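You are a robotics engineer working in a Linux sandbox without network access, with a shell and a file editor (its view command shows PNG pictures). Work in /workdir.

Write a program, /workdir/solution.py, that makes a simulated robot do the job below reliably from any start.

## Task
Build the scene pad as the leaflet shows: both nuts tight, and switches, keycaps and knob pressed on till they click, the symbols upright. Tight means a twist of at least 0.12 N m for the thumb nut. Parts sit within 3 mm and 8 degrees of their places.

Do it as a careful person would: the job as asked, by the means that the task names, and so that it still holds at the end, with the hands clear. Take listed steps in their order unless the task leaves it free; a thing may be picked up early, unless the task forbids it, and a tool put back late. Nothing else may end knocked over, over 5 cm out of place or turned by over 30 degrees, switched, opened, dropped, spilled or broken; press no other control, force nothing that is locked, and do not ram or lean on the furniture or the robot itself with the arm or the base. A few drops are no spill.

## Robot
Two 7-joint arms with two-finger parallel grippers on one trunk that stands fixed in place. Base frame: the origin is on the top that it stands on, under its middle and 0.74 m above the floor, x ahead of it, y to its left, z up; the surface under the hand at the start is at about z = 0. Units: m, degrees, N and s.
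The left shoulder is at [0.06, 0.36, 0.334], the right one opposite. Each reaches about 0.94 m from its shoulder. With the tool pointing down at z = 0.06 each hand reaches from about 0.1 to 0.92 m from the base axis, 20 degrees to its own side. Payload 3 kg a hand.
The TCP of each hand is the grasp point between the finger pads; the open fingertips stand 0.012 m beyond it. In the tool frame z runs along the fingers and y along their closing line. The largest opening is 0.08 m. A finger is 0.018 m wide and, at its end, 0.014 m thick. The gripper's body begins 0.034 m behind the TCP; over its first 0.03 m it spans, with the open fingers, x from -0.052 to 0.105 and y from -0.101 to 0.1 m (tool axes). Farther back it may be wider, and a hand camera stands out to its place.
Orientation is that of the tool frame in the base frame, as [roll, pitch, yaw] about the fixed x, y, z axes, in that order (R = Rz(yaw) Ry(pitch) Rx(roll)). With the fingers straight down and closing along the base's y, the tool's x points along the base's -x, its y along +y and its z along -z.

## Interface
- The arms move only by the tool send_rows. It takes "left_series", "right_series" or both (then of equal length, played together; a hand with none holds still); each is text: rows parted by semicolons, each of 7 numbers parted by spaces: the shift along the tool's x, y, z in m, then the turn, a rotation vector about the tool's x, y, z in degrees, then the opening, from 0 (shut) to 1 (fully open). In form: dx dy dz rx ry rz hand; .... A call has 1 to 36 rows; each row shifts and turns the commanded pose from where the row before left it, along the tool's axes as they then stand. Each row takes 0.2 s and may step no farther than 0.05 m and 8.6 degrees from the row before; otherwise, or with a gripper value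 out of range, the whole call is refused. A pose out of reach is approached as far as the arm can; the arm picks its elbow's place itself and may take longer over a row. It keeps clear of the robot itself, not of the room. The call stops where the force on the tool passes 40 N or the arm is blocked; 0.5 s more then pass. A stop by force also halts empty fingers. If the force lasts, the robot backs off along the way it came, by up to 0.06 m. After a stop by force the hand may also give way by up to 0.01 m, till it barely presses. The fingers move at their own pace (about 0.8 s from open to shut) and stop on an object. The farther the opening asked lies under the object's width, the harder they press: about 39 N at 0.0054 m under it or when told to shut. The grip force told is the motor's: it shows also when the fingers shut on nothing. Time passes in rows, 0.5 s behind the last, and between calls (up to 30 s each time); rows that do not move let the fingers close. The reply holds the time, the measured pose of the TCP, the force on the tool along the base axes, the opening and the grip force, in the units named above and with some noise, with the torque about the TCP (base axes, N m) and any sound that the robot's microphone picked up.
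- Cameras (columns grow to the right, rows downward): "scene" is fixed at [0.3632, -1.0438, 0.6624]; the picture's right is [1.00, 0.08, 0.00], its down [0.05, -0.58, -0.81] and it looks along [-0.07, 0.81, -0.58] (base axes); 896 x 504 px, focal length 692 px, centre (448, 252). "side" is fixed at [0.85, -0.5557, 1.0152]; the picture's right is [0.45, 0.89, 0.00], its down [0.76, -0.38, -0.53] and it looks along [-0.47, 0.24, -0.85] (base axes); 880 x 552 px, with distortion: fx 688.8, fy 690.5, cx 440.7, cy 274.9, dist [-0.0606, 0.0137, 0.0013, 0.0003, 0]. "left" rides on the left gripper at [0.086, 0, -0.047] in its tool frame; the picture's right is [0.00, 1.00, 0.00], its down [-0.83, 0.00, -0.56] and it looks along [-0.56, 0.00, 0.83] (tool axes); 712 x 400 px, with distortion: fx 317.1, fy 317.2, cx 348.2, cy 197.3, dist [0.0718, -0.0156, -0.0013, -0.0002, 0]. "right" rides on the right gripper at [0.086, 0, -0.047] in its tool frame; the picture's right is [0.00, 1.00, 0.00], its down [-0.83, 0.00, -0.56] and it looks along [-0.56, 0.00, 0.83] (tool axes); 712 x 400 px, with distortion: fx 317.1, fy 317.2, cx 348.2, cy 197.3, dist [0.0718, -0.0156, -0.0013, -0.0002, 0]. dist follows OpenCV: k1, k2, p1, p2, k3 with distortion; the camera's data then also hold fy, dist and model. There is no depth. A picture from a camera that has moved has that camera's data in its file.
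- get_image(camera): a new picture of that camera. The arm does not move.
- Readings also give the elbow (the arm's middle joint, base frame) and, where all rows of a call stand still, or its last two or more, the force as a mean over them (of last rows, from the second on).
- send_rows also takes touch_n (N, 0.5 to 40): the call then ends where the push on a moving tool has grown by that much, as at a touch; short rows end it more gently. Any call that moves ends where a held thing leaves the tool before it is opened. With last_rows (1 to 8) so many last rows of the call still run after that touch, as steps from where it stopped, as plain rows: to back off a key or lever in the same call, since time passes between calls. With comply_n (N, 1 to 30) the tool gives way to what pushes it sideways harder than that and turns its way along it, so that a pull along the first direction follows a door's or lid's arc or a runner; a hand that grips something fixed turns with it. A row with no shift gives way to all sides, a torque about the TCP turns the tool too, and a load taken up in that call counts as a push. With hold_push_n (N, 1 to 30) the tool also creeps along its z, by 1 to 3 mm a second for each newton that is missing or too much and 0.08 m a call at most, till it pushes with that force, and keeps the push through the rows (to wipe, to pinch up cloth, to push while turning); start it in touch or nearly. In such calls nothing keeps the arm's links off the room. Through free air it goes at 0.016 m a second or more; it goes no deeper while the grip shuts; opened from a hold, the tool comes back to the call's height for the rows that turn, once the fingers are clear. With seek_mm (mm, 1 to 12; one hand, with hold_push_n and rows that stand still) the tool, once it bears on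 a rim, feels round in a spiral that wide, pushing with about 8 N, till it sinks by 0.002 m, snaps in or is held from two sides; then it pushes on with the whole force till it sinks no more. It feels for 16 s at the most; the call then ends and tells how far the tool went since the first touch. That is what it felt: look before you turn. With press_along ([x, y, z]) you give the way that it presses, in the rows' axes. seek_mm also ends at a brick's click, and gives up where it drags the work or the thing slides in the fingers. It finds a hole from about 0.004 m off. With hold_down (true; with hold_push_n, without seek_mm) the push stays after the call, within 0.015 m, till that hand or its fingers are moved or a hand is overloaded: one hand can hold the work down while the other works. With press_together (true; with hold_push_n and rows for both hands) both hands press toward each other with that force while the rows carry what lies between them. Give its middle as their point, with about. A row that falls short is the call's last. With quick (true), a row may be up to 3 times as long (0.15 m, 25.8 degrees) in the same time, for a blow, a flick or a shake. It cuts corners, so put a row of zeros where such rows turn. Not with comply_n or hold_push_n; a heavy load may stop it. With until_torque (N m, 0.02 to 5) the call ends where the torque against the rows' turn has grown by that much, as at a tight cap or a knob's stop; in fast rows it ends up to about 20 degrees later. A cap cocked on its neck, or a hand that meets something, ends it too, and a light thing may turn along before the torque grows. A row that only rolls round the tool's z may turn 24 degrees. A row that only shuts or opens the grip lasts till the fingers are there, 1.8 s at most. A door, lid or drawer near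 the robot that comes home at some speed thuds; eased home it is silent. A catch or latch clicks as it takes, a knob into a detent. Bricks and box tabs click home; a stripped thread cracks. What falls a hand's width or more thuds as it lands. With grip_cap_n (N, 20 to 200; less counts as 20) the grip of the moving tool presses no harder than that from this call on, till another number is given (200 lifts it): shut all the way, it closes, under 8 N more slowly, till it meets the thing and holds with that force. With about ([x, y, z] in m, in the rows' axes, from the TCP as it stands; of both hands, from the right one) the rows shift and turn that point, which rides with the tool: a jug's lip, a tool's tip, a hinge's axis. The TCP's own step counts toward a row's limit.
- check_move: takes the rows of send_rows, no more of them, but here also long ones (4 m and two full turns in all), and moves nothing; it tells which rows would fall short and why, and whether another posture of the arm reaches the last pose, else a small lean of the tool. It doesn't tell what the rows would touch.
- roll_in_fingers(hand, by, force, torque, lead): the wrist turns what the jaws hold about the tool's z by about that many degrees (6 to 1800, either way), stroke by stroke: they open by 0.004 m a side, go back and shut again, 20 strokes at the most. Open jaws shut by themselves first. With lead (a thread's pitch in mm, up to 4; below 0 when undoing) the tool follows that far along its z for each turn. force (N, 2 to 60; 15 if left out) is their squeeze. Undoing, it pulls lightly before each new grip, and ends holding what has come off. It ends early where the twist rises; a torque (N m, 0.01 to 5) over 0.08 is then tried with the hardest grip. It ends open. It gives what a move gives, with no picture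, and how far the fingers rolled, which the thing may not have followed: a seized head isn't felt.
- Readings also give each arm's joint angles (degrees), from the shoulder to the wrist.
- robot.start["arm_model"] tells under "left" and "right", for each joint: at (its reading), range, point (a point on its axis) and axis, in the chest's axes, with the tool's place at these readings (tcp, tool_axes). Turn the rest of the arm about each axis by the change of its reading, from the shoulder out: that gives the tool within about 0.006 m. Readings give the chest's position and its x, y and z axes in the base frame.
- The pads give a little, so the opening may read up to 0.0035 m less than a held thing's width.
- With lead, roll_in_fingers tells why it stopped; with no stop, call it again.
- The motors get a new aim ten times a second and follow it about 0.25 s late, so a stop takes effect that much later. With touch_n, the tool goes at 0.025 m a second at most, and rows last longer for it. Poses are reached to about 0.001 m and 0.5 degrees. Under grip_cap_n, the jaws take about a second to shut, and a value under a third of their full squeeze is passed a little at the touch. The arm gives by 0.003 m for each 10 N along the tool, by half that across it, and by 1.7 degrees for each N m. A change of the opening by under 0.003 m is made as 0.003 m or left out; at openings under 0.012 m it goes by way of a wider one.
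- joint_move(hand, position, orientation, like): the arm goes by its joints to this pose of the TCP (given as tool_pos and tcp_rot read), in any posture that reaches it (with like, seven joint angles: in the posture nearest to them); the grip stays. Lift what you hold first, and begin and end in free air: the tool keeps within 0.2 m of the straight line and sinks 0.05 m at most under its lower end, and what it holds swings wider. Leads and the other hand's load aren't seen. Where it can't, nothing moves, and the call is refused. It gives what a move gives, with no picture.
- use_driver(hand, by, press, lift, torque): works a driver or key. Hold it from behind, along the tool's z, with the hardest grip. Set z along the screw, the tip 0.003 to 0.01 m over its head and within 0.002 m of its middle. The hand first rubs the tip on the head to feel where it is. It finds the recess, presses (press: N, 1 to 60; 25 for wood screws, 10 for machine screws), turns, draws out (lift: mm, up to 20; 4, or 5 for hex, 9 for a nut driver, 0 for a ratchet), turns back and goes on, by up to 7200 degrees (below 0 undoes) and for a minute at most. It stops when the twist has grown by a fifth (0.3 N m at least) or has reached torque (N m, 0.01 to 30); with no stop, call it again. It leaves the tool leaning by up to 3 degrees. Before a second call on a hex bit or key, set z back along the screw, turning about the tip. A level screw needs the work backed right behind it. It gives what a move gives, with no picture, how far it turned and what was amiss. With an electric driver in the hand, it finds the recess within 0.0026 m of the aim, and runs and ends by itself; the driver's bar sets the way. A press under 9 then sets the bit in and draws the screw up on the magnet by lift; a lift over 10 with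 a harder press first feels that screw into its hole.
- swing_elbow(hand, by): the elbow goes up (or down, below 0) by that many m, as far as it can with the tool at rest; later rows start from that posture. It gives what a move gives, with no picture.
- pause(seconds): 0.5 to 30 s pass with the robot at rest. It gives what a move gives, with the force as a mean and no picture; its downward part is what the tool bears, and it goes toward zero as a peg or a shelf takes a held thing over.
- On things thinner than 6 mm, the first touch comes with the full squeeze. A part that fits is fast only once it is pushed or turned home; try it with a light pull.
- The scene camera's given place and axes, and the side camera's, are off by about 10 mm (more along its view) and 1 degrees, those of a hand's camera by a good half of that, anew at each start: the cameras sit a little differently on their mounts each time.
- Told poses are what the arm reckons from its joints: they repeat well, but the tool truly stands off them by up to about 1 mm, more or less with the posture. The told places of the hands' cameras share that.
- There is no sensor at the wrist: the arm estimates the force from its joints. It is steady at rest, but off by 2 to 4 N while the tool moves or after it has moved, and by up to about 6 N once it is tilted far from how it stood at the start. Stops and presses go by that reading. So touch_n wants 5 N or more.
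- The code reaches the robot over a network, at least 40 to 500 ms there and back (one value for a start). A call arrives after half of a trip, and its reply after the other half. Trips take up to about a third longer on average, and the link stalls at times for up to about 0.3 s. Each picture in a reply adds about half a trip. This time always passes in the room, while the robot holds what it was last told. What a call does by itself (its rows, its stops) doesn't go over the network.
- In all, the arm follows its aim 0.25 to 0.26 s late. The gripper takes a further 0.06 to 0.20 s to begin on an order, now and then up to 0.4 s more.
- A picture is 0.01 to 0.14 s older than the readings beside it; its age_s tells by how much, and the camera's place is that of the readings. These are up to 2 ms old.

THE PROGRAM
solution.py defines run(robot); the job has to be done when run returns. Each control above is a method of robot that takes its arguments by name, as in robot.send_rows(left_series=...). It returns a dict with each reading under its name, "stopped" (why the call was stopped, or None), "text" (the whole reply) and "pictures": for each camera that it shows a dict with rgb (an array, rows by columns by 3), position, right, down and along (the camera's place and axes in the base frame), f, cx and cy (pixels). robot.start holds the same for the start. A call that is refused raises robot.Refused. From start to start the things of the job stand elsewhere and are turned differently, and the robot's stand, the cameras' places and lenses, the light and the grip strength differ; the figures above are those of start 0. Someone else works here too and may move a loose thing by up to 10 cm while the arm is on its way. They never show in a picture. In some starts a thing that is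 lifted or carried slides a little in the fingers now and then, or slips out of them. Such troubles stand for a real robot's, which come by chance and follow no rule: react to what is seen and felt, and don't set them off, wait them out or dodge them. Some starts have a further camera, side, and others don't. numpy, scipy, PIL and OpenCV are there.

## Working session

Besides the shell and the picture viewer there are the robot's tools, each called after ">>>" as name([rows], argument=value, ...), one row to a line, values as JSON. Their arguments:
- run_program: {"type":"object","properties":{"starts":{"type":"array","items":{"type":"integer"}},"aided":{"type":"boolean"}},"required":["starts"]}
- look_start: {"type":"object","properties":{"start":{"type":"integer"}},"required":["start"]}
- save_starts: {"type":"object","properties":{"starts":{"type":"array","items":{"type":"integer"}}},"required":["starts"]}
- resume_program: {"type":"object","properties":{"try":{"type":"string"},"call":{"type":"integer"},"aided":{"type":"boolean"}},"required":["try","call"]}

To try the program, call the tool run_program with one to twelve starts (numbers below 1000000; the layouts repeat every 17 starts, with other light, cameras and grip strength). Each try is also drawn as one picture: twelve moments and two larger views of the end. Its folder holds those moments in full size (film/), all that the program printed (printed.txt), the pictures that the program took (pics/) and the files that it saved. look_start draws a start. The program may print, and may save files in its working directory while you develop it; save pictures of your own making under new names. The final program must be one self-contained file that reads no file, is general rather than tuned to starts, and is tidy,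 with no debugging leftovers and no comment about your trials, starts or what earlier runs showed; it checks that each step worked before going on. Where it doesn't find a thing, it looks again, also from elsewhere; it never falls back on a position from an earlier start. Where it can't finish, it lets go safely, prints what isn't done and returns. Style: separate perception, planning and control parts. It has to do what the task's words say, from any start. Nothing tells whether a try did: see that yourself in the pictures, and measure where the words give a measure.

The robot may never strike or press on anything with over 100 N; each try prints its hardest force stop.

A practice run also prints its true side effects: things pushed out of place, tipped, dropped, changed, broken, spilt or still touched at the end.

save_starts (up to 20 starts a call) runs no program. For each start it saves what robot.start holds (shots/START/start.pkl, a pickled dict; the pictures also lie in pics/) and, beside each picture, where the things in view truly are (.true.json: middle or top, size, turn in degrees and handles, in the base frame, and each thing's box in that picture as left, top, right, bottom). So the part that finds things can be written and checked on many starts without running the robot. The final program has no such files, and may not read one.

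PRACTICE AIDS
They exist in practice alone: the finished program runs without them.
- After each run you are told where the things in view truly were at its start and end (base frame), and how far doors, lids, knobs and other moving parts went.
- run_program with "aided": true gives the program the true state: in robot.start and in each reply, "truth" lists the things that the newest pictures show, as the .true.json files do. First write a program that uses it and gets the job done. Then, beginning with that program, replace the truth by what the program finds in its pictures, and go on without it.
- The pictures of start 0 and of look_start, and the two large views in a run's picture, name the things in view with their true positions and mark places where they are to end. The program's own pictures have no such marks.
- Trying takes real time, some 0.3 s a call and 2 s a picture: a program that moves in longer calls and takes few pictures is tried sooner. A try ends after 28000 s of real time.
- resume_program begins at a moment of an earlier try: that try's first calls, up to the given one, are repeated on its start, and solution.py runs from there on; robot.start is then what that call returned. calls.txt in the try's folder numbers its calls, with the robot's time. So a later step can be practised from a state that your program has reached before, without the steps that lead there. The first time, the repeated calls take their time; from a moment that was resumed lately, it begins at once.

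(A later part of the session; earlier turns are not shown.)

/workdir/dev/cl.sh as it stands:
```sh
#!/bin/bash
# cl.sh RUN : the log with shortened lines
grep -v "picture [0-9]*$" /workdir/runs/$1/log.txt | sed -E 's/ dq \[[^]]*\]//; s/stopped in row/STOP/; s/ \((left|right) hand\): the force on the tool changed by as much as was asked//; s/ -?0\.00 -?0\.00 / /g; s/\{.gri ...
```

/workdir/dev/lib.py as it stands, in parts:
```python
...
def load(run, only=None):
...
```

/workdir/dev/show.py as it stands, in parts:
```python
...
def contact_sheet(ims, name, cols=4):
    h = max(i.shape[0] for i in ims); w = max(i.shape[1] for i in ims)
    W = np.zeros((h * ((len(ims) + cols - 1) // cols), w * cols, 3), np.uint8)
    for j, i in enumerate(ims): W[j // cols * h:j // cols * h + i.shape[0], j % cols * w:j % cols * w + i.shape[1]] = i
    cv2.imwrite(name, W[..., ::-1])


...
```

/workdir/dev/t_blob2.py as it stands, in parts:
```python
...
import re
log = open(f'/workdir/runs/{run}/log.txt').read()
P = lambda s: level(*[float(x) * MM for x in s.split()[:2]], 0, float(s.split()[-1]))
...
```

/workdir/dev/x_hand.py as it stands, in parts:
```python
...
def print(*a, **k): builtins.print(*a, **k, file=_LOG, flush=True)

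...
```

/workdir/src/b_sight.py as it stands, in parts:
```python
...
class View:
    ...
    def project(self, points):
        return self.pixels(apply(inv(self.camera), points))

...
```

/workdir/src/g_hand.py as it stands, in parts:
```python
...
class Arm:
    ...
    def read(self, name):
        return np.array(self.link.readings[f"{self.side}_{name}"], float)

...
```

```bash
cd /workdir; cat dev/lib.py dev/show.py dev/x_log.py dev/q6.py dev/t_lie2.py; cat dev/sl.sh; ls runs/046_start1 | head -20
```

```text
"""exec's the source modules into one namespace for offline work"""
import glob, pickle, sys, time
for _f in sorted(glob.glob('/workdir/src/*.py')) + ['/workdir/dev/show.py']:
    exec(compile(open(_f).read(), _f, 'exec'))
np.set_printoptions(precision=3, suppress=True, linewidth=170)
def raw(run): return [l for f in sorted(glob.glob(f'/workdir/runs/{run}/log*.pkl')) for l in pickle.load(open(f, 'rb'))]
def load(run, only=None):
    out = []
    for k, l in enumerate(raw(run)):
        if only is not None and k not in only:
            out.append(None); continue
        pic = dict(l['pic'])
        if pic['rgb'].ndim < 3: pic['rgb'] = cv2.imdecode(pic['rgb'], 1)
        v = View(pic, l['fix']); v.tool = v.told @ inv(MOUNT); v.info = l; v.side = l.get('side') or l.get('hand')
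        for finger in finger_corners(l['gap']): v.hide(apply(v.tool, finger))
        if 'readings' in l:
            class A: pass
            v.arms = []
            for s in SIDES:
                a = A(); a.side = s; a.chain = Chain(s, RANGES); a.q = np.array(l['readings'][s + '_joint angles']); v.arms.append(a)
        out.append(v)
    return out
RANGES = [[-164, 164], [-99, 99], [-164, 164], [6, 174], [-164, 164], [-33, 179], [-209, 119]]


def overlay(v, pose, shape, scale=4, pad=15, box=None):
    T = inv(v.camera) @ pose
    e = moved(T, shape(place_of(inv(T))))
    shown, uv, n = in_picture(v, e)
    h, w = v.rgb.shape[:2]
    if not len(uv): return v.rgb.astype(np.uint8)
    a = np.clip(uv.min(0) - pad, 0, [w - 2, h - 2]).astype(int); b = np.clip(uv.max(0) + pad, 2, [w, h]).astype(int)
    if box: a, b = np.array(box[:2]), np.array(box[2:])
    im = cv2.resize(v.rgb[a[1]:b[1], a[0]:b[0]], None, fx=scale, fy=scale, interpolation=cv2.INTER_CUBIC).clip(0, 255).astype(np.uint8)
    off, g = trace(v, uv, n, e.hue[shown], 1.5)
    for p, o, s in zip((uv - a + 0.5) * scale - 0.5, off, g):
        cv2.circle(im, tuple(np.round(p).astype(int)), 1, (0, 255, 255) if s > FAINT and abs(o) < 0.6 else (255, 0, 255), -1)
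    return im


def contact_sheet(ims, name, cols=4):
    h = max(i.shape[0] for i in ims); w = max(i.shape[1] for i in ims)
    W = np.zeros((h * ((len(ims) + cols - 1) // cols), w * cols, 3), np.uint8)
    for j, i in enumerate(ims): W[j // cols * h:j // cols * h + i.shape[0], j % cols * w:j % cols * w + i.shape[1]] = i
    cv2.imwrite(name, W[..., ::-1])


def rectified(v, T, x0, x1, y0, y1, res, step):
    X, Y = np.meshgrid(np.arange(x0, x1, res), np.arange(y1, y0, -res))
    im = v.sample(v.project(apply(T, np.stack([X, Y, 0 * X], -1)))).astype(np.uint8)
    if step:
        o = im.copy()
        for x in np.arange(np.ceil(x0 / step) * step, x1, step):
            u = int(round((x - x0) / res)); cv2.line(o, (u, 0), (u, im.shape[0]), (0, 255, 255), 1); cv2.putText(im, '%d' % round(x * 1e3), (u + 1, 10), 0, 0.33, (255, 255, 0))
        for y in np.arange(np.ceil(y0 / step) * step, y1, step):
            u = int(round((y1 - y) / res)); cv2.line(o, (0, u), (im.shape[1], u), (0, 255, 255), 1); cv2.putText(im, '%d' % round(y * 1e3), (1, u - 1), 0, 0.33, (255, 255, 0))
        im = cv2.addWeighted(im, 0.75, o, 0.25, 0)
    return im


def fmt(T):
    r = Rotation.from_matrix(T[:3, :3]).as_euler('xyz', degrees=True)
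    return '[%.2f %.2f %.2f | %.2f %.2f %.2f]' % (*T[:3, 3] * 1e3, *r)

import pickle, builtins, time
np.set_printoptions(precision=3, suppress=True, linewidth=170)
_LOG = open('log.txt', 'w'); PICS = []
def note(*a): builtins.print(*a, file=_LOG, flush=True)
_call = Link.call
Link.count = 0
TIME_LIMIT = [3300]
def _logged(self, name, **k):
    t = self.readings['time_s']
    try: r = _call(self, name, **k)
    except NoWay as e:
        note('   REFUSED', name, str(e)[:100], np.round(k.get('like', []))); raise
    Link.count += 1
    if r.get('time_s', 0) > TIME_LIMIT[0]: raise RuntimeError('dev time limit')
    if name == 'get_image':
        self.last = r; return r
    side = k.get('hand') or ('left' if 'left_series' in k else 'right')
    lines = [l for l in r['text'].split('\n') if not l.startswith(('left_', 'right_', 'time_s', 'chest', 'head', 'stops so', 'right joints allow', 'left joints allow'))]
    opts = {a: b for a, b in k.items() if a not in ('hand', 'position', 'orientation', 'like', 'left_series', 'right_series')}
    what = 'joint' if name == 'joint_move' else '%d rows' % (k[side + '_series'].count(';') + 1) if name == 'send_rows' else name
    extra = ' dq %s' % np.round(np.array(r[side + '_joint angles']) - k['like']).astype(int).tolist() if 'like' in k else ''
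    note('   #%d %.1f %s %s %s' % (Link.count, r['time_s'], side[0], what, opts or ''), np.round(np.array(r[side + '_tool_pos']) * 1e3, 1).tolist(), r[side + '_tcp_rot'], 'q', np.round(r[side + '_joint angles']).astype(int).tolist(), extra, 'F', r[side + '_force'], 'Mz %.2f gap %.1f' % (r[side + '_moment'][2], r[side + '_finger_gap'] * 1e3), ' / '.join(l[:230] for l in lines).replace("; the commanded pose now lies on the row's line, as far along as the tool got", ''))
    return r
Link.call = _logged
def _can(self, *poses):
    steps = [untwist(inv(a) @ b) for a, b in zip((self.aim, *poses), poses)]
    text = self.link.robot.check_move(**self.rows(steps))['text']; Link.count += 1
    note('   #%d check' % Link.count, text[:260].replace('\n', ' ')); return 'fall short' not in text
Arm.can_reach = _can
_look = Arm.look
def _looked(self):
    v = _look(self); r = self.link.last
    pic = dict(r['pictures'][self.side]); pic['rgb'] = cv2.imencode('.png', pic['rgb'])[1]
    PICS.append(dict(n=Link.count, side=self.side, pic=pic, fix=self.camera_fix, gap=self.gap, readings={k: x for k, x in self.link.readings.items() if k not in ('pictures', 'text', 'truth')}, truth=r.get('truth')))
    v.number = len(PICS) - 1
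    note('   #%d picture %d' % (Link.count, v.number))
    return v
Arm.look = _looked

_depth = [0]
def _short(x):
    if isinstance(x, np.ndarray) and x.shape == (4, 4): return fmt(x)
    if isinstance(x, np.ndarray) and x.ndim == 2 and x.shape[1] == 3: return '%d points at %s +- %s' % (len(x), np.round(x.mean(0) * 1e3, 1), np.round(x.std(0) * 1e3, 1))
    if isinstance(x, Sighting): return '%s %.2f/%d' % (fmt(x.pose), x.support, x.count)
    if isinstance(x, Kind): return x.name + ('' if x.marks else '/lump' if not x.edges else '/fallen%d' % [k is x for k in FALLEN[x.name]].index(True))
    if isinstance(x, Seat): return x.label
    if isinstance(x, Arm): return x.side
    if isinstance(x, Plan): return 'Plan(%.0f %s %s)' % (x.cost, x.arm.side[0], fmt(x.grip))
    if isinstance(x, View): return 'view%d' % getattr(x, 'number', -1)
    if isinstance(x, (list, tuple)): return '(' + ', '.join(_short(y) for y in x[:3]) + (' ..%d' % len(x) if len(x) > 3 else '') + ')'
    if isinstance(x, float): return '%.4f' % x
    if callable(x): return getattr(x, '__name__', None) or x.func.__name__ + ' ' + ' '.join(a for a in x.args if isinstance(a, str))
    return str(x)[:60].replace('\n', '')
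def _wrap(owner, name, before=True, after=True):
    f = getattr(owner, name)
    def g(self, *a, **k):
        if before: note('>', name, _short(a), k or '')
        t = time.process_time()
        try: r = f(self, *a, **k)
        except Setback as e:
            if before and not hasattr(e, 'told'): e.told = 1; note('! SETBACK in', name, e)
            raise
        if after and (r is not None or not before): note('<', name, _short(r), '%.1fs' % (time.process_time() - t))
        return r
    setattr(owner, name, g)
for _n in 'get_bearings calibrate feel_deck examine find take set_down put_aside insert screw_tight touch_top fasten find_pad mount recover set_upright pluck clear_pad portray_pad find_stray let_go'.split():
    if hasattr(Job, _n): _wrap(Job, _n)
for _n in 'to_seat aside out_of_corner outlook rolls off_pad'.split(): _wrap(Planner, _n, False)
for _n in 'touch press screw'.split(): _wrap(Arm, _n, False)
_wrap(Bench, 'next_to_search', False)
FITS = []; _settle = settle; _quiet = [0]
def settle(shape, views, guess, *a, **k):
    s = _settle(shape, views, guess, *a, **k)
    if not _quiet[0]:
        import sys
        who = sys._getframe(1).f_code.co_name
        FITS.append(dict(who=who, shape=_short(shape), views=[getattr(v, 'number', -1) for v in views], guess=guess, pose=s.pose, support=s.support))
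        note('  fit', who, _short(shape), [getattr(v, 'number', -1) for v in views], _short(s), 'moved', fmt(inv(guess) @ s.pose), *(['in hand', fmt(inv(views[0].tool) @ s.pose)] if 'hold' in who else []))
    return s
_discover = discover
def discover(kind, view, rough):
    _quiet[0] = 1; s = _discover(kind, view, rough); _quiet[0] = 0
    FITS.append(dict(who='discover', shape=kind.name + '_edges', views=[view.number], guess=rough, pose=s.pose, support=s.support))
    note('  discover', _short(kind), view.number, _short(s), 'from', fmt(rough)); return s
_cfb = camera_fix_and_base
def camera_fix_and_base(views, guess):
    r = _cfb(views, guess); note('  camera', _short(r)); return r
_run = run
def save():
    for k in range(0, len(PICS), 60): pickle.dump(PICS[k:k + 60], open('log%02d.pkl' % (k // 60), 'wb'))
    pickle.dump(FITS, open('fits.pkl', 'wb'))
def run(robot):
    try: _run(robot)
    except Exception:
        import traceback; note(traceback.format_exc()); builtins.print('TIME LIMIT' if 'dev time limit' in traceback.format_exc()[-60:] else traceback.format_exc()[-600:])
    finally: save()
_insert = Job.insert
def _inserted(self, seat, goal):
    _insert(self, seat, goal)
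    arm = self.arm; view = self.picture(arm); pad = self.bench.pad
    self.bench.track_pad([view])
    note('  ENTERED', seat.label, arm.side, view.number, 'over %.2f' % (self.over_home(seat) * 1e3), 'table %.2f' % (arm.table_z * 1e3), 'seat-held in tool', np.round(1e3 * (place_of(inv(view.tool) @ self.bench.pad @ goal) - place_of(arm.held)), 2), 'pad z %.2f' % (self.bench.pad[2, 3] * 1e3))
    self.bench.pad = pad
Job.insert = _inserted
_faint = faint_fit
def faint_fit(shape, view, guess, reach):
    s = _faint(shape, view, guess, reach)
    if not _quiet[0]:
        FITS.append(dict(who='faint', shape='knob_edges', views=[getattr(view, 'number', -1)], guess=guess, pose=s.pose, support=s.support))
        note('  fit recognise faint', getattr(view, 'number', -1), _short(s), 'in hand', fmt(inv(view.tool) @ s.pose))
    return s

_stray = Bench.stray; STRAYS = []
def _strayed(self, portrait, view):
    STRAYS.append(dict(old=portrait.view.number, new=view.number, old_pad=portrait.pad, pad=self.pad, mounted=[s.label for s in self.mounted], hidden=(portrait.view.hidden, view.hidden)))
    pickle.dump(STRAYS, open('strays.pkl', 'wb'))
    r = _stray(self, portrait, view); note('  STRAY', portrait.view.number, view.number, _short(r)); return r
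Bench.stray = _strayed
_fit_leaflet = fit_leaflet
def fit_leaflet(views, guess):
    r = _fit_leaflet(views, guess); note('  LEAFLET', fmt(r), 'from', fmt(guess)); return r

for _n in 'try_to_take move_aside make_room'.split(): _wrap(Job, _n)
TIME_LIMIT[0] = 950
_short0 = _short
def _short(x):
    if isinstance(x, Kind) and not x.marks and x.edges and not any(k is x for k in FALLEN[x.name]): return x.name + '/dev'
    return _short0(x)
def _roll(self, kind, part):
    """moves if need be, then rolls; returns the place"""
    for _ in range(3):
        plans = self.planner.rolls(self.arms, kind, part)
        rolled = bool(plans)
        plans = plans or self.planner.out_of_corner(self.arms, kind, part)
        if not plans: raise Setback('no plan')
        if self.try_to_take(kind, part, plans[0]):
            self.set_down(plans[0].goal)
            if rolled: return frame(apply(plans[0].goal, (0, 0, 0.008)) * [1, 1, 0])
            view = self.look_at(place_of(plans[0].goal), 0.16)
            part = locate(kind, view.before_robot(), plans[0].goal, 8 * MM, range(-20, 21, 10)).pose
    raise Setback('not rolled')
def _report(self, kind, lead, what):
    found = self.examine(kind, lead)
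    T = [t for t in self.link.last.get('truth') or [] if norm(np.array(t['centre'][:2]) - lead[:2, 3]) < 0.025 and t['size'][0] < 0.03]
    print(kind.name, what, '->', _short(found[0]) if found else None, '| true', [(t.get('tilt'), round(t['centre'][2] * 1e3, 1)) for t in T], 'pic', len(PICS) - 1, 't', round(self.link.readings['time_s']))
    if not found or not found[0].marks or what != 'back': self.look_at(place_of(lead), 0.17, FROM_ABOVE)
    return found
def _build(self):
    self.get_bearings()
    for arm in self.room.arms:
        with suppress(Setback): self.persist(self.calibrate, arm, tries=3)
    rng = np.random.default_rng(int(abs(self.bench.pad[0, 3]) * 1e6))
    kinds = [KNOB, NUT, SWITCH, CAPS[rng.choice(list(KEYS))]]
    for k in rng.permutation(4):
        kind = kinds[k]
        try:
            self.recover()
            _, part = self.find(kind)
            lead = _roll(self, kind._replace(marks=None), part)
            found = _report(self, kind, lead, 'toppled')
            if found and not found[0].marks and rng.random() < 0.6:
                T = turn('z', 180); lie = found[0]
                lead = _roll(self, lie._replace(edges=lambda eye: moved(T, lie.edges(apply(T, eye)))), found[1] @ T)
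                found = _report(self, kind, lead, 'inverted')
            for _ in range(4):
                if not found or found[0].marks: break
                found = _report(self, kind, _roll(self, *found), 'back')
        except Setback as e: print(kind.name, 'setback', e)
Job.build = _build
Job.finish = lambda self: None
exec(open('/workdir/dev/lib.py').read())
cases = [((0.1,-0.787),[633,354]),((0.331,-0.012),[696,694,677,620,387]),((0.159,-0.404),[310,359]),((0.182,-0.217),[198,171,197,194]),((0.368,-0.157),[219,212,205])]
V = load('045_start30', {n for c in cases for n in c[1]})
for xy, ns in cases:
    for n in ns:
        t=time.time(); print(n, ['%.2f %d' % (s.support, yaw_of(s.pose)) for s in (discover(k, V[n], level(*xy)) for k in [SWITCH] + FALLEN['switch'] + FALLEN['stop'] + FALLEN['knob'] + [KNOB, CAPS['stop']])], '%.1f' % (time.time()-t))
#!/bin/bash
# sl.sh RUN [width]: the log without joint angles and plain orientations
bash /workdir/dev/cl.sh $1 400 | sed -E 's/ q \[[^]]*\]//; s/ Mz -?[0-9.]+//; s/\{.touch_n.: ([0-9.]+)\}/touch\1/; s/ \((left|right) hand\): the force on the tool passed its limit/ LIMIT/; s/\(the readings are.*//; s/ moved \[[^]]*\] in hand/ in hand/' | cut -c1-${2:-170}
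calls.txt
film
film.png
fits.pkl
log.txt
log00.pkl
log01.pkl
pics
printed.txt
solution.py
```

```bash
cd /workdir; for s in 0 1 2 4 5 6 7 8 9 10 11 13; do echo "== $s"; cut -c1-130 runs/046_start$s/printed.txt | grep -v "^$" | head -22; done
```

```text
== 0
switch toppled -> switch/fallen0 | true [(104, 7.0)] pic 26 t 194
switch inverted -> None | true [(180, 8.0)] pic 37 t 287
plus toppled -> plus/fallen0 | true [(100, 8.0)] pic 44 t 346
plus inverted -> plus/fallen1 | true [(180, 5.0)] pic 50 t 410
plus back -> plus/fallen0 | true [(100, 8.0)] pic 56 t 456
plus back -> plus | true [(0, 5.0)] pic 62 t 514
knob setback the knob isn't where it was
nut setback not rolled
== 1
switch toppled -> None | true [(104, 7.0)] pic 26 t 165
nut toppled -> nut/fallen0 | true [(90, 9.0)] pic 33 t 217
nut inverted -> nut | true [(0, 6.0)] pic 39 t 268
knob setback not rolled
pause setback the free spot is taken
== 2
Trying another way, as the left hand can't get at the knob this way.
knob toppled -> None | true [] pic 28 t 198
nut toppled -> None | true [(90, 9.0)] pic 40 t 289
Trying another way, as the left hand can't get at the record this way.
record setback not rolled
switch toppled -> None | true [(104, 7.0)] pic 64 t 480
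== 4
switch toppled -> switch/fallen0 | true [(104, 7.0)] pic 25 t 194
switch back -> switch | true [(0, 8.0)] pic 31 t 243
knob toppled -> knob | true [] pic 42 t 342
pause toppled -> pause/fallen0 | true [(100, 8.0)] pic 49 t 398
pause inverted -> pause/fallen1 | true [] pic 60 t 488
pause back -> pause/fallen0 | true [(100, 8.0)] pic 66 t 544
pause back -> pause | true [(0, 5.0)] pic 77 t 637
Trying another way, as the right arm found no way.
nut toppled -> nut | true [(180, 6.0)] pic 88 t 732
== 5
pause setback the pause slipped out of the fingers
switch toppled -> switch/fallen0 | true [] pic 27 t 196
switch inverted -> switch | true [] pic 38 t 291
nut toppled -> nut/fallen0 | true [] pic 45 t 343
nut inverted -> nut | true [] pic 51 t 397
knob setback the left hand was stopped on its way
== 6
switch toppled -> switch/fallen0 | true [(104, 7.0)] pic 25 t 203
switch setback the switch slipped out of the fingers
knob toppled -> None | true [] pic 40 t 338
play toppled -> play/fallen0 | true [(100, 8.0)] pic 63 t 478
play inverted -> play/fallen1 | true [(180, 5.0)] pic 74 t 562
play setback the play slipped out of the fingers
nut toppled -> None | true [] pic 88 t 693
== 7
switch toppled -> None | true [(104, 7.0)] pic 26 t 196
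knob setback the knob isn't where it was
plus toppled -> plus/fallen0 | true [(100, 8.0)] pic 46 t 354
plus inverted -> plus/fallen1 | true [] pic 52 t 403
plus back -> plus/fallen0 | true [(100, 8.0)] pic 63 t 492
plus back -> plus | true [(0, 5.0)] pic 74 t 586
nut toppled -> nut/fallen0 | true [(90, 9.0)] pic 85 t 682
nut back -> nut | true [(0, 6.0)] pic 91 t 732
== 8
switch setback the switch slipped out of the fingers
record setback the record isn't where it was
knob toppled -> None | true [] pic 34 t 247
nut setback not rolled
== 9
knob toppled -> None | true [] pic 28 t 200
nut toppled -> nut/fallen0 | true [(90, 9.0)] pic 40 t 288
nut setback the nut isn't where it was
switch toppled -> switch/fallen0 | true [(104, 7.0)] pic 53 t 382
switch inverted -> switch/fallen1 | true [(144, 7.0)] pic 64 t 468
switch setback the switch isn't where it was
play toppled -> play/fallen0 | true [(100, 8.0)] pic 78 t 573
play inverted -> play/fallen1 | true [] pic 84 t 623
play setback the free spot is taken
== 10
nut toppled -> nut/fallen0 | true [(90, 9.0)] pic 26 t 197
nut setback the nut slipped out of the fingers
switch toppled -> switch/fallen0 | true [(104, 7.0)] pic 41 t 333
switch setback the right arm found no way
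Trying another way, as the fingers met something at the knob.
knob toppled -> knob | true [] pic 59 t 518
stop toppled -> stop/fallen0 | true [(100, 8.0)] pic 71 t 619
stop back -> stop | true [(0, 5.0)] pic 77 t 678
== 11
knob toppled -> None | true [] pic 26 t 182
switch toppled -> switch/fallen0 | true [(104, 7.0)] pic 38 t 289
switch inverted -> None | true [(180, 8.0)] pic 54 t 421
nut toppled -> None | true [(90, 9.0)] pic 71 t 561
Trying another way, as the right arm found no way.
record setback the record slipped out of the fingers
== 13
switch toppled -> switch/fallen0 | true [(104, 7.0)] pic 20 t 159
switch inverted -> None | true [(180, 8.0)] pic 26 t 211
nut toppled -> nut/fallen0 | true [(90, 9.0)] pic 38 t 322
nut setback the nut slipped out of the fingers
knob setback the knob isn't where it was
minus toppled -> minus/fallen0 | true [] pic 54 t 458
minus back -> minus | true [] pic 60 t 513
```

```bash
cd /workdir; cat > dev/t_046.py <<'E'
exec(open('/workdir/dev/lib.py').read())
import re
cases = []
for s in (0,1,2,4,5,6,7,8,9,10,11,13):
    run = f'046_start{s}'
    log = open(f'/workdir/runs/{run}/log.txt').read()
    for m in re.finditer(r'^(\w+) (toppled|inverted|back) -> (\S+) \| true (.*) pic (\d+)', open(f'/workdir/runs/{run}/printed.txt').read(), re.M):
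        n = int(m[5])
        d = re.findall(r'discover (\S+) %d \[(\S+) (\S+) \S+ \| \S+ \S+ (\S+)\] (\S+)/\d+ from \[(\S+) (\S+)' % n, log)
        cases.append(dict(run=run, name=m[1], what=m[2], got=m[3], true=m[4], n=n, lead=(float(d[0][5]) / 1e3, float(d[0][6]) / 1e3) if d else None, fits=[(x[0], x[4]) for x in d]))
pickle.dump(cases, open('/workdir/tmp/cases046.pkl', 'wb'))
for name in sys.argv[1:]:
    ims = []
    for c in cases:
        if c['name'] != name or not c['lead']: continue
        print(c['run'], c['n'], c['what'], c['got'], c['true'], c['fits'])
        V = load(c['run'], {c['n'], c['n'] + 1})
        for n in (c['n'], c['n'] + 1):
            if n >= len(V): continue
            v = V[n]; u = v.project(np.array([[*c['lead'], 0.008]]))[0]
            im = cv2.getRectSubPix(v.rgb, (70, 70), tuple(map(float, u)))
            im = cv2.resize(im, None, fx=3, fy=3, interpolation=cv2.INTER_CUBIC).clip(0, 255).astype(np.uint8)
            cv2.putText(im, f"{c['run'][9:]}/{n} {c['what'][:3]}", (2, 12), 0, 0.45, (255, 255, 0)); ims.append(im)
    contact_sheet(ims, f'/workdir/tmp/v_{name}.png', 6)
E
python dev/t_046.py knob nut switch
```

```text
046_start2 28 toppled None [] [('knob', '0.39'), ('knob/fallen0', '0.42')]
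046_start4 42 toppled knob [] [('knob', '0.53')]
046_start6 40 toppled None [] [('knob', '0.42'), ('knob/fallen0', '0.38')]
046_start8 34 toppled None [] [('knob', '0.38'), ('knob/fallen0', '0.36')]
046_start9 28 toppled None [] [('knob', '0.30'), ('knob/fallen0', '0.25')]
046_start10 59 toppled knob [] [('knob', '0.54')]
046_start11 26 toppled None [] [('knob', '0.32'), ('knob/fallen0', '0.52')]
046_start1 33 toppled nut/fallen0 [(90, 9.0)] [('nut', '0.34'), ('nut/fallen0', '0.75'), ('nut/fallen1', '0.50')]
046_start1 39 inverted nut [(0, 6.0)] [('nut', '0.88')]
046_start2 40 toppled None [(90, 9.0)] [('nut', '0.27'), ('nut/fallen0', '0.53'), ('nut/fallen1', '0.20')]
046_start4 88 toppled nut [(180, 6.0)] [('nut', '0.62')]
046_start5 45 toppled nut/fallen0 [] [('nut', '0.31'), ('nut/fallen0', '0.77'), ('nut/fallen1', '0.47')]
046_start5 51 inverted nut [] [('nut', '0.85')]
046_start6 88 toppled None [] [('nut', '0.26')]
046_start7 85 toppled nut/fallen0 [(90, 9.0)] [('nut', '0.26'), ('nut/fallen0', '0.78'), ('nut/fallen1', '0.18')]
046_start7 91 back nut [(0, 6.0)] [('nut', '0.83')]
046_start9 40 toppled nut/fallen0 [(90, 9.0)] [('nut', '0.29'), ('nut/fallen0', '0.83'), ('nut/fallen1', '0.24')]
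046_start10 26 toppled nut/fallen0 [(90, 9.0)] [('nut', '0.25'), ('nut/fallen0', '0.65'), ('nut/fallen1', '0.28')]
046_start11 71 toppled None [(90, 9.0)] [('nut', '0.38'), ('nut/fallen0', '0.57'), ('nut/fallen1', '0.32')]
046_start13 38 toppled nut/fallen0 [(90, 9.0)] [('nut', '0.30'), ('nut/fallen0', '0.85'), ('nut/fallen1', '0.38')]
046_start0 26 toppled switch/fallen0 [(104, 7.0)] [('switch', '0.29'), ('switch/fallen0', '0.62'), ('switch/fallen1', '0.45')]
046_start0 37 inverted None [(180, 8.0)] [('switch', '0.21'), ('switch/fallen0', '0.48'), ('switch/fallen1', '0.47')]
046_start1 26 toppled None [(104, 7.0)] [('switch', '0.23'), ('switch/fallen0', '0.56'), ('switch/fallen1', '0.33')]
046_start2 64 toppled None [(104, 7.0)] [('switch', '0.14'), ('switch/fallen0', '0.52'), ('switch/fallen1', '0.29')]
046_start4 25 toppled switch/fallen0 [(104, 7.0)] [('switch', '0.08'), ('switch/fallen0', '0.73'), ('switch/fallen1', '0.38')]
046_start4 31 back switch [(0, 8.0)] [('switch', '0.98')]
046_start5 27 toppled switch/fallen0 [] [('switch', '0.20'), ('switch/fallen0', '0.62'), ('switch/fallen1', '0.37')]
046_start5 38 inverted switch [] [('switch', '0.92')]
046_start6 25 toppled switch/fallen0 [(104, 7.0)] [('switch', '0.18'), ('switch/fallen0', '0.71'), ('switch/fallen1', '0.27')]
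046_start7 26 toppled None [(104, 7.0)] [('switch', '0.38'), ('switch/fallen0', '0.60'), ('switch/fallen1', '0.43')]
046_start9 53 toppled switch/fallen0 [(104, 7.0)] [('switch', '0.24'), ('switch/fallen0', '0.74'), ('switch/fallen1', '0.25')]
046_start9 64 inverted switch/fallen1 [(144, 7.0)] [('switch', '0.21'), ('switch/fallen0', '0.32'), ('switch/fallen1', '0.81')]
046_start10 41 toppled switch/fallen0 [(104, 7.0)] [('switch', '0.26'), ('switch/fallen0', '0.68'), ('switch/fallen1', '0.44')]
046_start11 38 toppled switch/fallen0 [(104, 7.0)] [('switch', '0.21'), ('switch/fallen0', '0.83'), ('switch/fallen1', '0.38')]
046_start11 54 inverted None [(180, 8.0)] [('switch', '0.28'), ('switch/fallen0', '0.35'), ('switch/fallen1', '0.41')]
046_start13 20 toppled switch/fallen0 [(104, 7.0)] [('switch', '0.11'), ('switch/fallen0', '0.86'), ('switch/fallen1', '0.36')]
046_start13 26 inverted None [(180, 8.0)] [('switch', '0.11'), ('switch/fallen0', '0.50'), ('switch/fallen1', '0.52')]
```

View /workdir/tmp/v_knob.png

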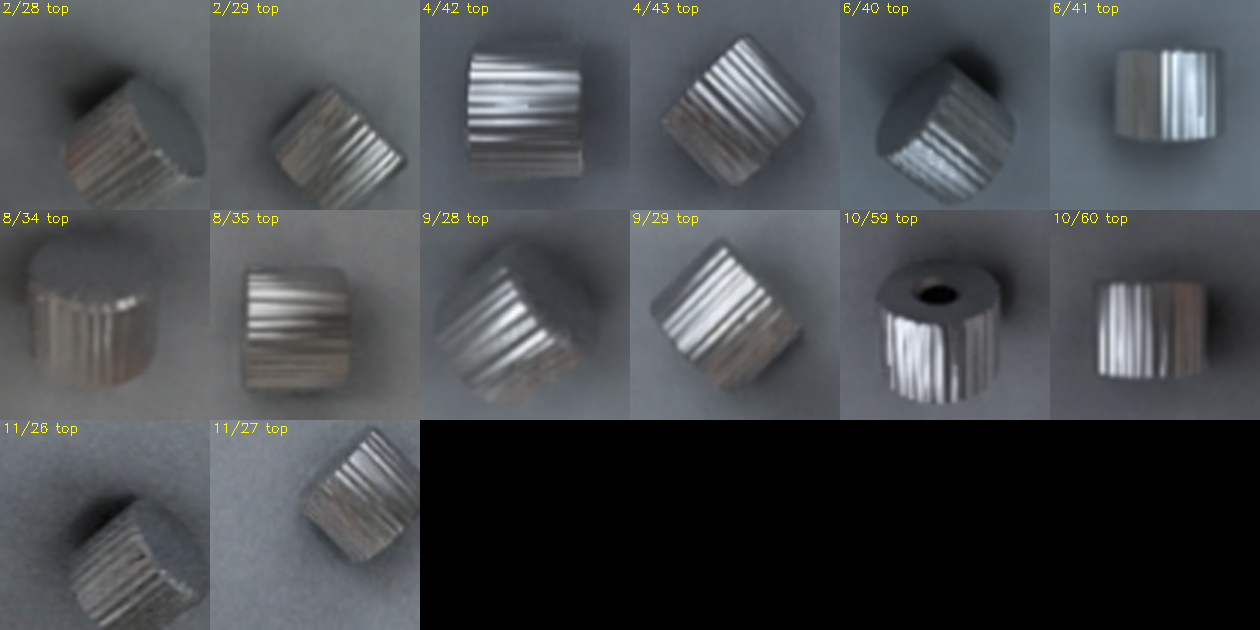

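View /workdir/tmp/v_nut.png

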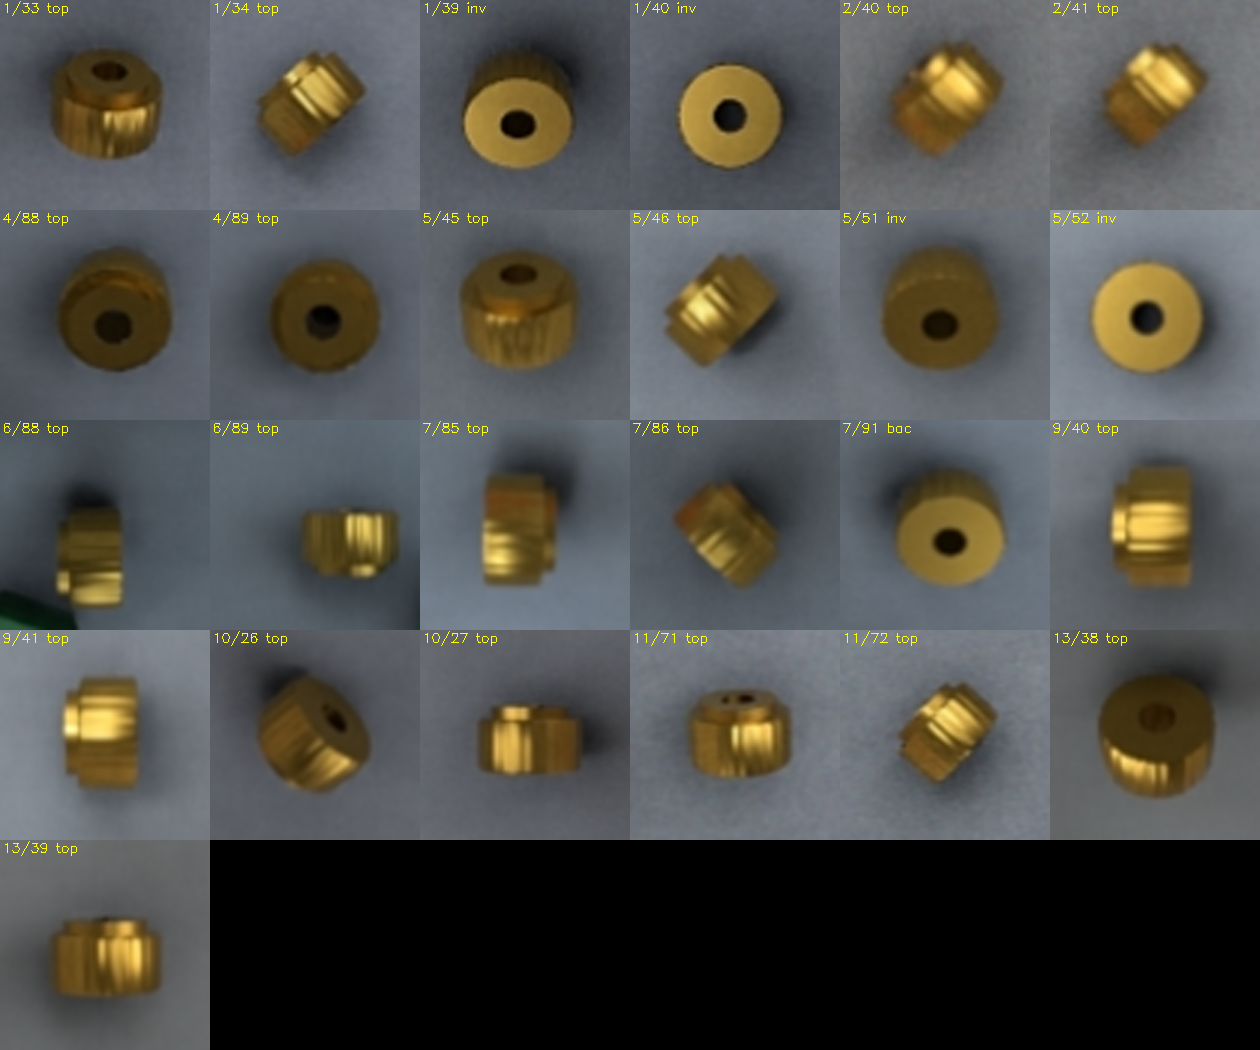

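View /workdir/tmp/v_switch.png

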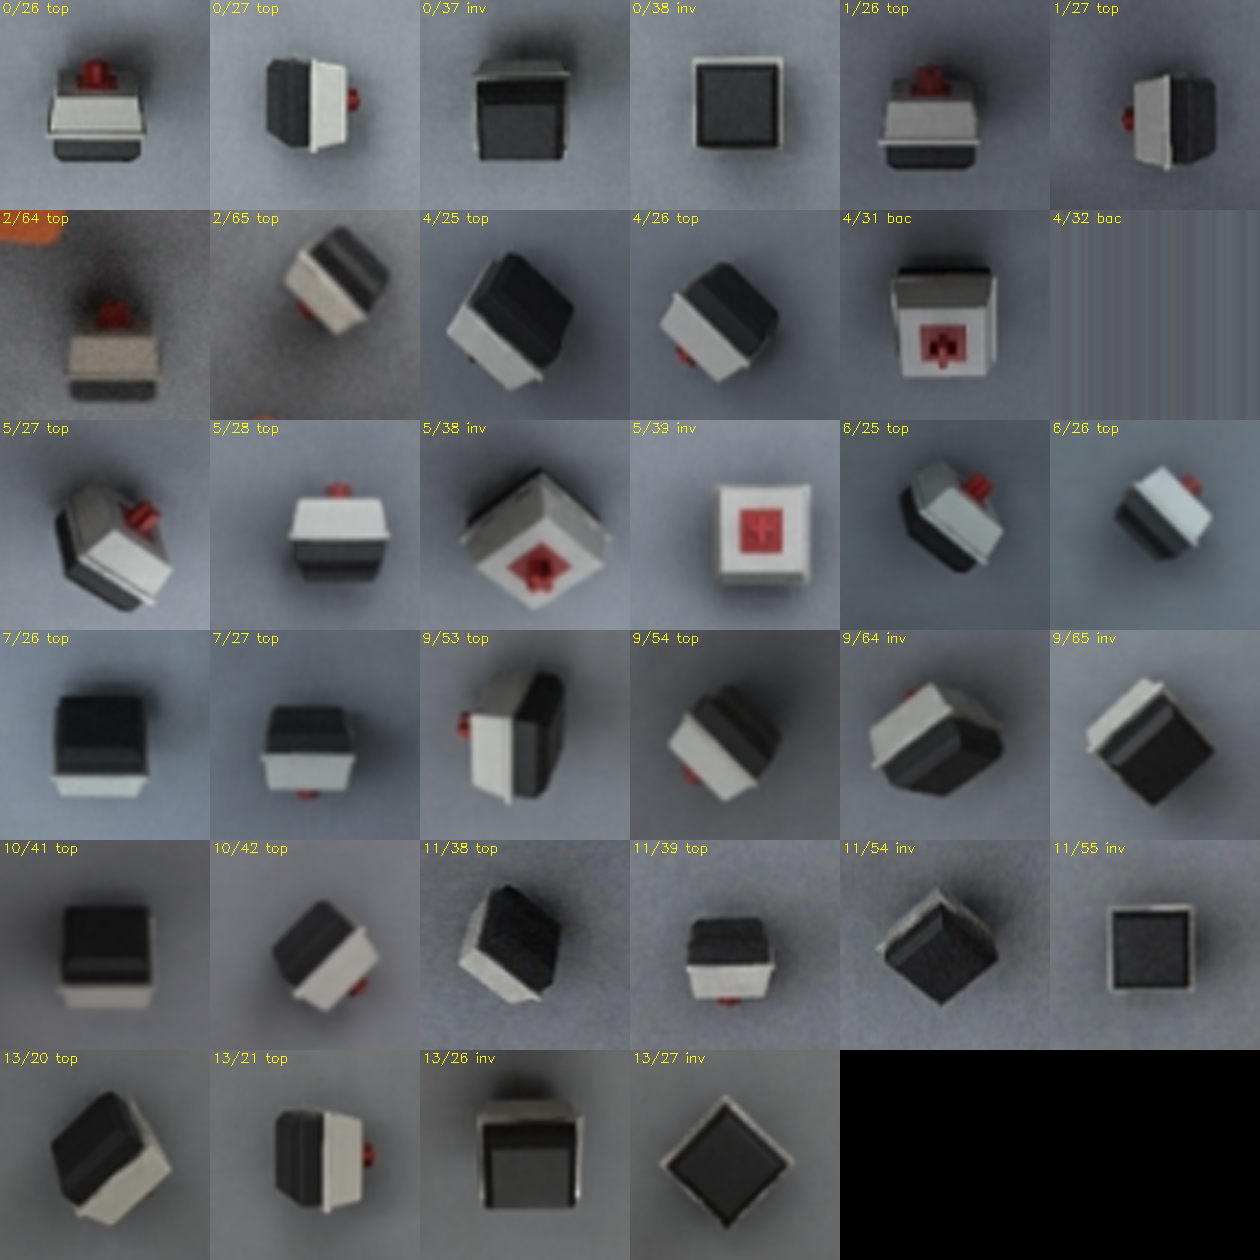

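```bash
cd /workdir; for s in 5 6 8 10 11 13; do echo "== $s"; bash dev/sl.sh 046_start$s 150 | grep -v "^  fit\|< outlook" | grep -B7 "SETBACK.*slipped" | cut -c1-150; done | head -80
```

```text
== 5
 #71 129.6 l 5 rows [244.4 -405.8 27.9] [-180.0 -30.0 -142.6] F [-0.1 -0.7 -1.6] gap 16.6 
 #72 131.5 l 6 rows [270.9 -386.2 85.2] [180.0 -30.0 -142.7] F [-0.8 1.8 -3.8] gap 16.6 
< try_to_take True 0.4s
> set_down ([359.40 -111.22 0.00 | 89.88]) 
 #74 135.2 l 14 rows [395.4 -110.8 84.4] [-179.8 -29.8 179.7] F [-1.2 -0.3 -1.9] gap 16.6 
 #76 136.7 l 4 rows [357.7 -111.5 41.4] [-179.8 -29.9 179.4] F [-0.6 1.1 -1.1] gap 1.1 STOP 4 (left hand): the held thing left the tool; the commanded
 #77 138.0 r pause {'seconds': 0.6} [206.2 -203.2 744.4] [180.0 -22.0 -133.0] F [0.5 1.8 -1.6] gap 40.0 
! SETBACK in set_down the pause slipped out of the fingers
== 6
 #130 229.2 r 7 rows [314.1 -110.4 85.2] [179.7 -50.1 0.7] F [0.3 -2.7 -2.7] gap 14.5 
< try_to_take True 0.3s
> set_down ([401.52 -116.90 7.03 | 0.00 83.00 89.93]) 
 REFUSED joint_move the robot refused an order (it found no way there; nothing moved) [ 37. 21. 14. 122. -27. 67. -201.]
 #132 232.7 r joint [405.2 -78.6 118.3] [129.0 -10.7 45.5] F [0.4 -2.1 -3.0] gap 14.5 
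 #133 235.7 r joint [403.5 -36.0 126.0] [176.1 30.8 85.2] F [-0.1 -0.1 -1.5] gap 0.0 heard: thud / stopped (right hand): the held thing left the tool;
 #134 236.9 r pause {'seconds': 0.6} [403.6 -36.3 126.2] [176.0 30.8 85.1] F [0.0 -0.1 -1.4] gap 0.0 
! SETBACK in set_down the switch slipped out of the fingers
--
 #362 625.2 l 4 rows touch5 [356.1 -130.2 15.2] [-179.9 33.0 -179.4] F [0.2 -1.5 1.9] gap 30.0 STOP 3
< touch True 0.0s
 #363 626.3 l 2 rows [355.9 -130.4 16.3] [-179.9 33.0 -179.4] F [0.5 -2.5 -1.7] gap 30.0 
 #364 627.3 l 1 rows grip [356.0 -130.2 16.1] [-179.9 33.0 -179.0] F [0.2 0.0 -0.4] gap 17.3 
 #365 629.0 l 5 rows [351.1 -130.3 28.0] [-179.9 33.0 -179.1] F [0.0 -0.8 -3.0] gap 17.3 
 #366 630.7 l 9 rows [303.5 -130.5 101.9] [-179.9 33.0 -179.0] F [1.8 0.1 -0.2] gap 0.0 STOP 6 (left hand): the held thing left the tool; the commande
 #367 631.9 r pause {'seconds': 0.6} [206.1 -203.1 744.4] [-179.9 -22.1 -133.2] F [-1.8 -2.0 -2.7] gap 30.0 
! SETBACK in take the play slipped out of the fingers
== 8
 #68 126.7 r 5 rows [355.7 106.1 84.6] [-179.7 0.1 -63.9] F [-0.3 2.1 -2.7] gap 14.4 
< try_to_take True 0.3s
> set_down ([369.59 125.36 0.00 | -134.99]) 
 #70 132.5 r 22 rows [370.7 125.9 84.3] [-179.4 0.2 135.0] F [-0.5 -0.9 -1.3] gap 14.4 
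 #71 134.3 r joint [370.6 125.4 85.0] [-179.6 0.0 134.7] F [0.8 -1.8 -0.2] gap 14.4 
 #73 136.1 r 4 rows [370.2 125.0 43.2] [-179.4 0.1 134.7] F [0.7 -0.2 -1.1] gap 0.0 STOP 3 (right hand): the held thing left the tool; the commanded p
 #74 137.5 r pause {'seconds': 0.6} [370.5 125.4 43.1] [-179.6 0.1 134.7] F [2.2 0.0 -1.2] gap 0.0 
! SETBACK in set_down the switch slipped out of the fingers
== 10
 #120 221.4 l 1 rows grip [326.0 0.3 12.8] [180.0 0.0 178.9] F [1.0 1.4 -0.4] gap 10.7 
 #121 223.0 l 4 rows [326.4 0.5 25.2] [180.0 0.0 179.0] F [1.7 0.2 -1.9] gap 10.7 
 #122 224.8 l 5 rows [326.0 1.1 84.9] [-180.0 0.0 178.9] F [2.0 1.0 -0.9] gap 10.7 
< try_to_take True 0.3s
> set_down ([323.11 -0.59 0.00 | 90.03]) 
 #124 227.7 l 24 rows [325.1 -0.1 85.3] [179.9 -0.1 115.7] F [2.1 1.9 0.1] gap 0.0 STOP 9 (left hand): the held thing left the tool; the commanded pos
 #125 229.1 r pause {'seconds': 0.6} [206.3 -202.9 744.2] [-179.9 -21.9 -133.1] F [0.9 -0.4 0.1] gap 29.0 
! SETBACK in set_down the nut slipped out of the fingers
== 11
 #355 605.5 r 4 rows touch5 [403.0 -479.9 14.7] [-180.0 33.0 -148.6] F [1.5 -0.9 -0.6] gap 29.7 STOP 3
< touch True 0.0s
 #356 606.5 r 2 rows [403.4 -479.8 15.9] [-180.0 33.0 -148.6] F [1.2 -0.1 -1.4] gap 29.7 
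 #357 607.8 r 1 rows grip [403.4 -479.9 15.9] [-180.0 33.0 -148.6] F [1.2 -0.1 -1.2] gap 16.7 
 #358 609.5 r 5 rows [399.3 -482.3 27.3] [-180.0 33.0 -148.6] F [0.6 0.8 -0.2] gap 16.7 
 #359 612.0 r 10 rows [343.6 -517.4 128.5] [179.5 33.0 -149.0] F [0.3 -0.2 -2.6] gap 9.9 heard: thud / STOP 10 (right hand): the held thing left the t
 #360 613.2 r pause {'seconds': 0.6} [343.7 -517.5 128.5] [179.5 33.0 -148.9] F [0.3 0.0 -2.8] gap 0.0 
! SETBACK in take the record slipped out of the fingers
== 13
 #205 390.3 r 4 rows touch5 [244.4 -51.3 12.4] [-179.7 0.0 -89.9] F [0.1 1.2 0.1] gap 29.6 STOP 3
< touch True 0.0s
 #206 391.6 r 2 rows [244.3 -51.3 13.4] [-179.6 0.1 -89.9] F [-0.1 0.9 0.2] gap 29.6 
 #207 393.0 r 1 rows grip [244.3 -51.2 13.4] [-179.6 0.1 -89.9] F [-0.4 0.7 0.8] gap 10.8 
 #208 394.8 r 5 rows [244.9 -51.1 25.8] [-179.6 0.1 -89.9] F [-1.3 0.6 -0.3] gap 10.8 
 #209 396.7 r 5 rows [244.2 -51.6 84.9] [-179.6 0.0 -89.9] F [-1.2 1.4 -1.8] gap 0.0 STOP 5 (right hand): the held thing left the tool; the commanded 
 #210 398.1 r pause {'seconds': 0.6} [244.2 -51.5 84.8] [-179.6 0.1 -89.9] F [-1.2 1.4 -1.8] gap 0.0 
! SETBACK in take the nut slipped out of the fingers
```

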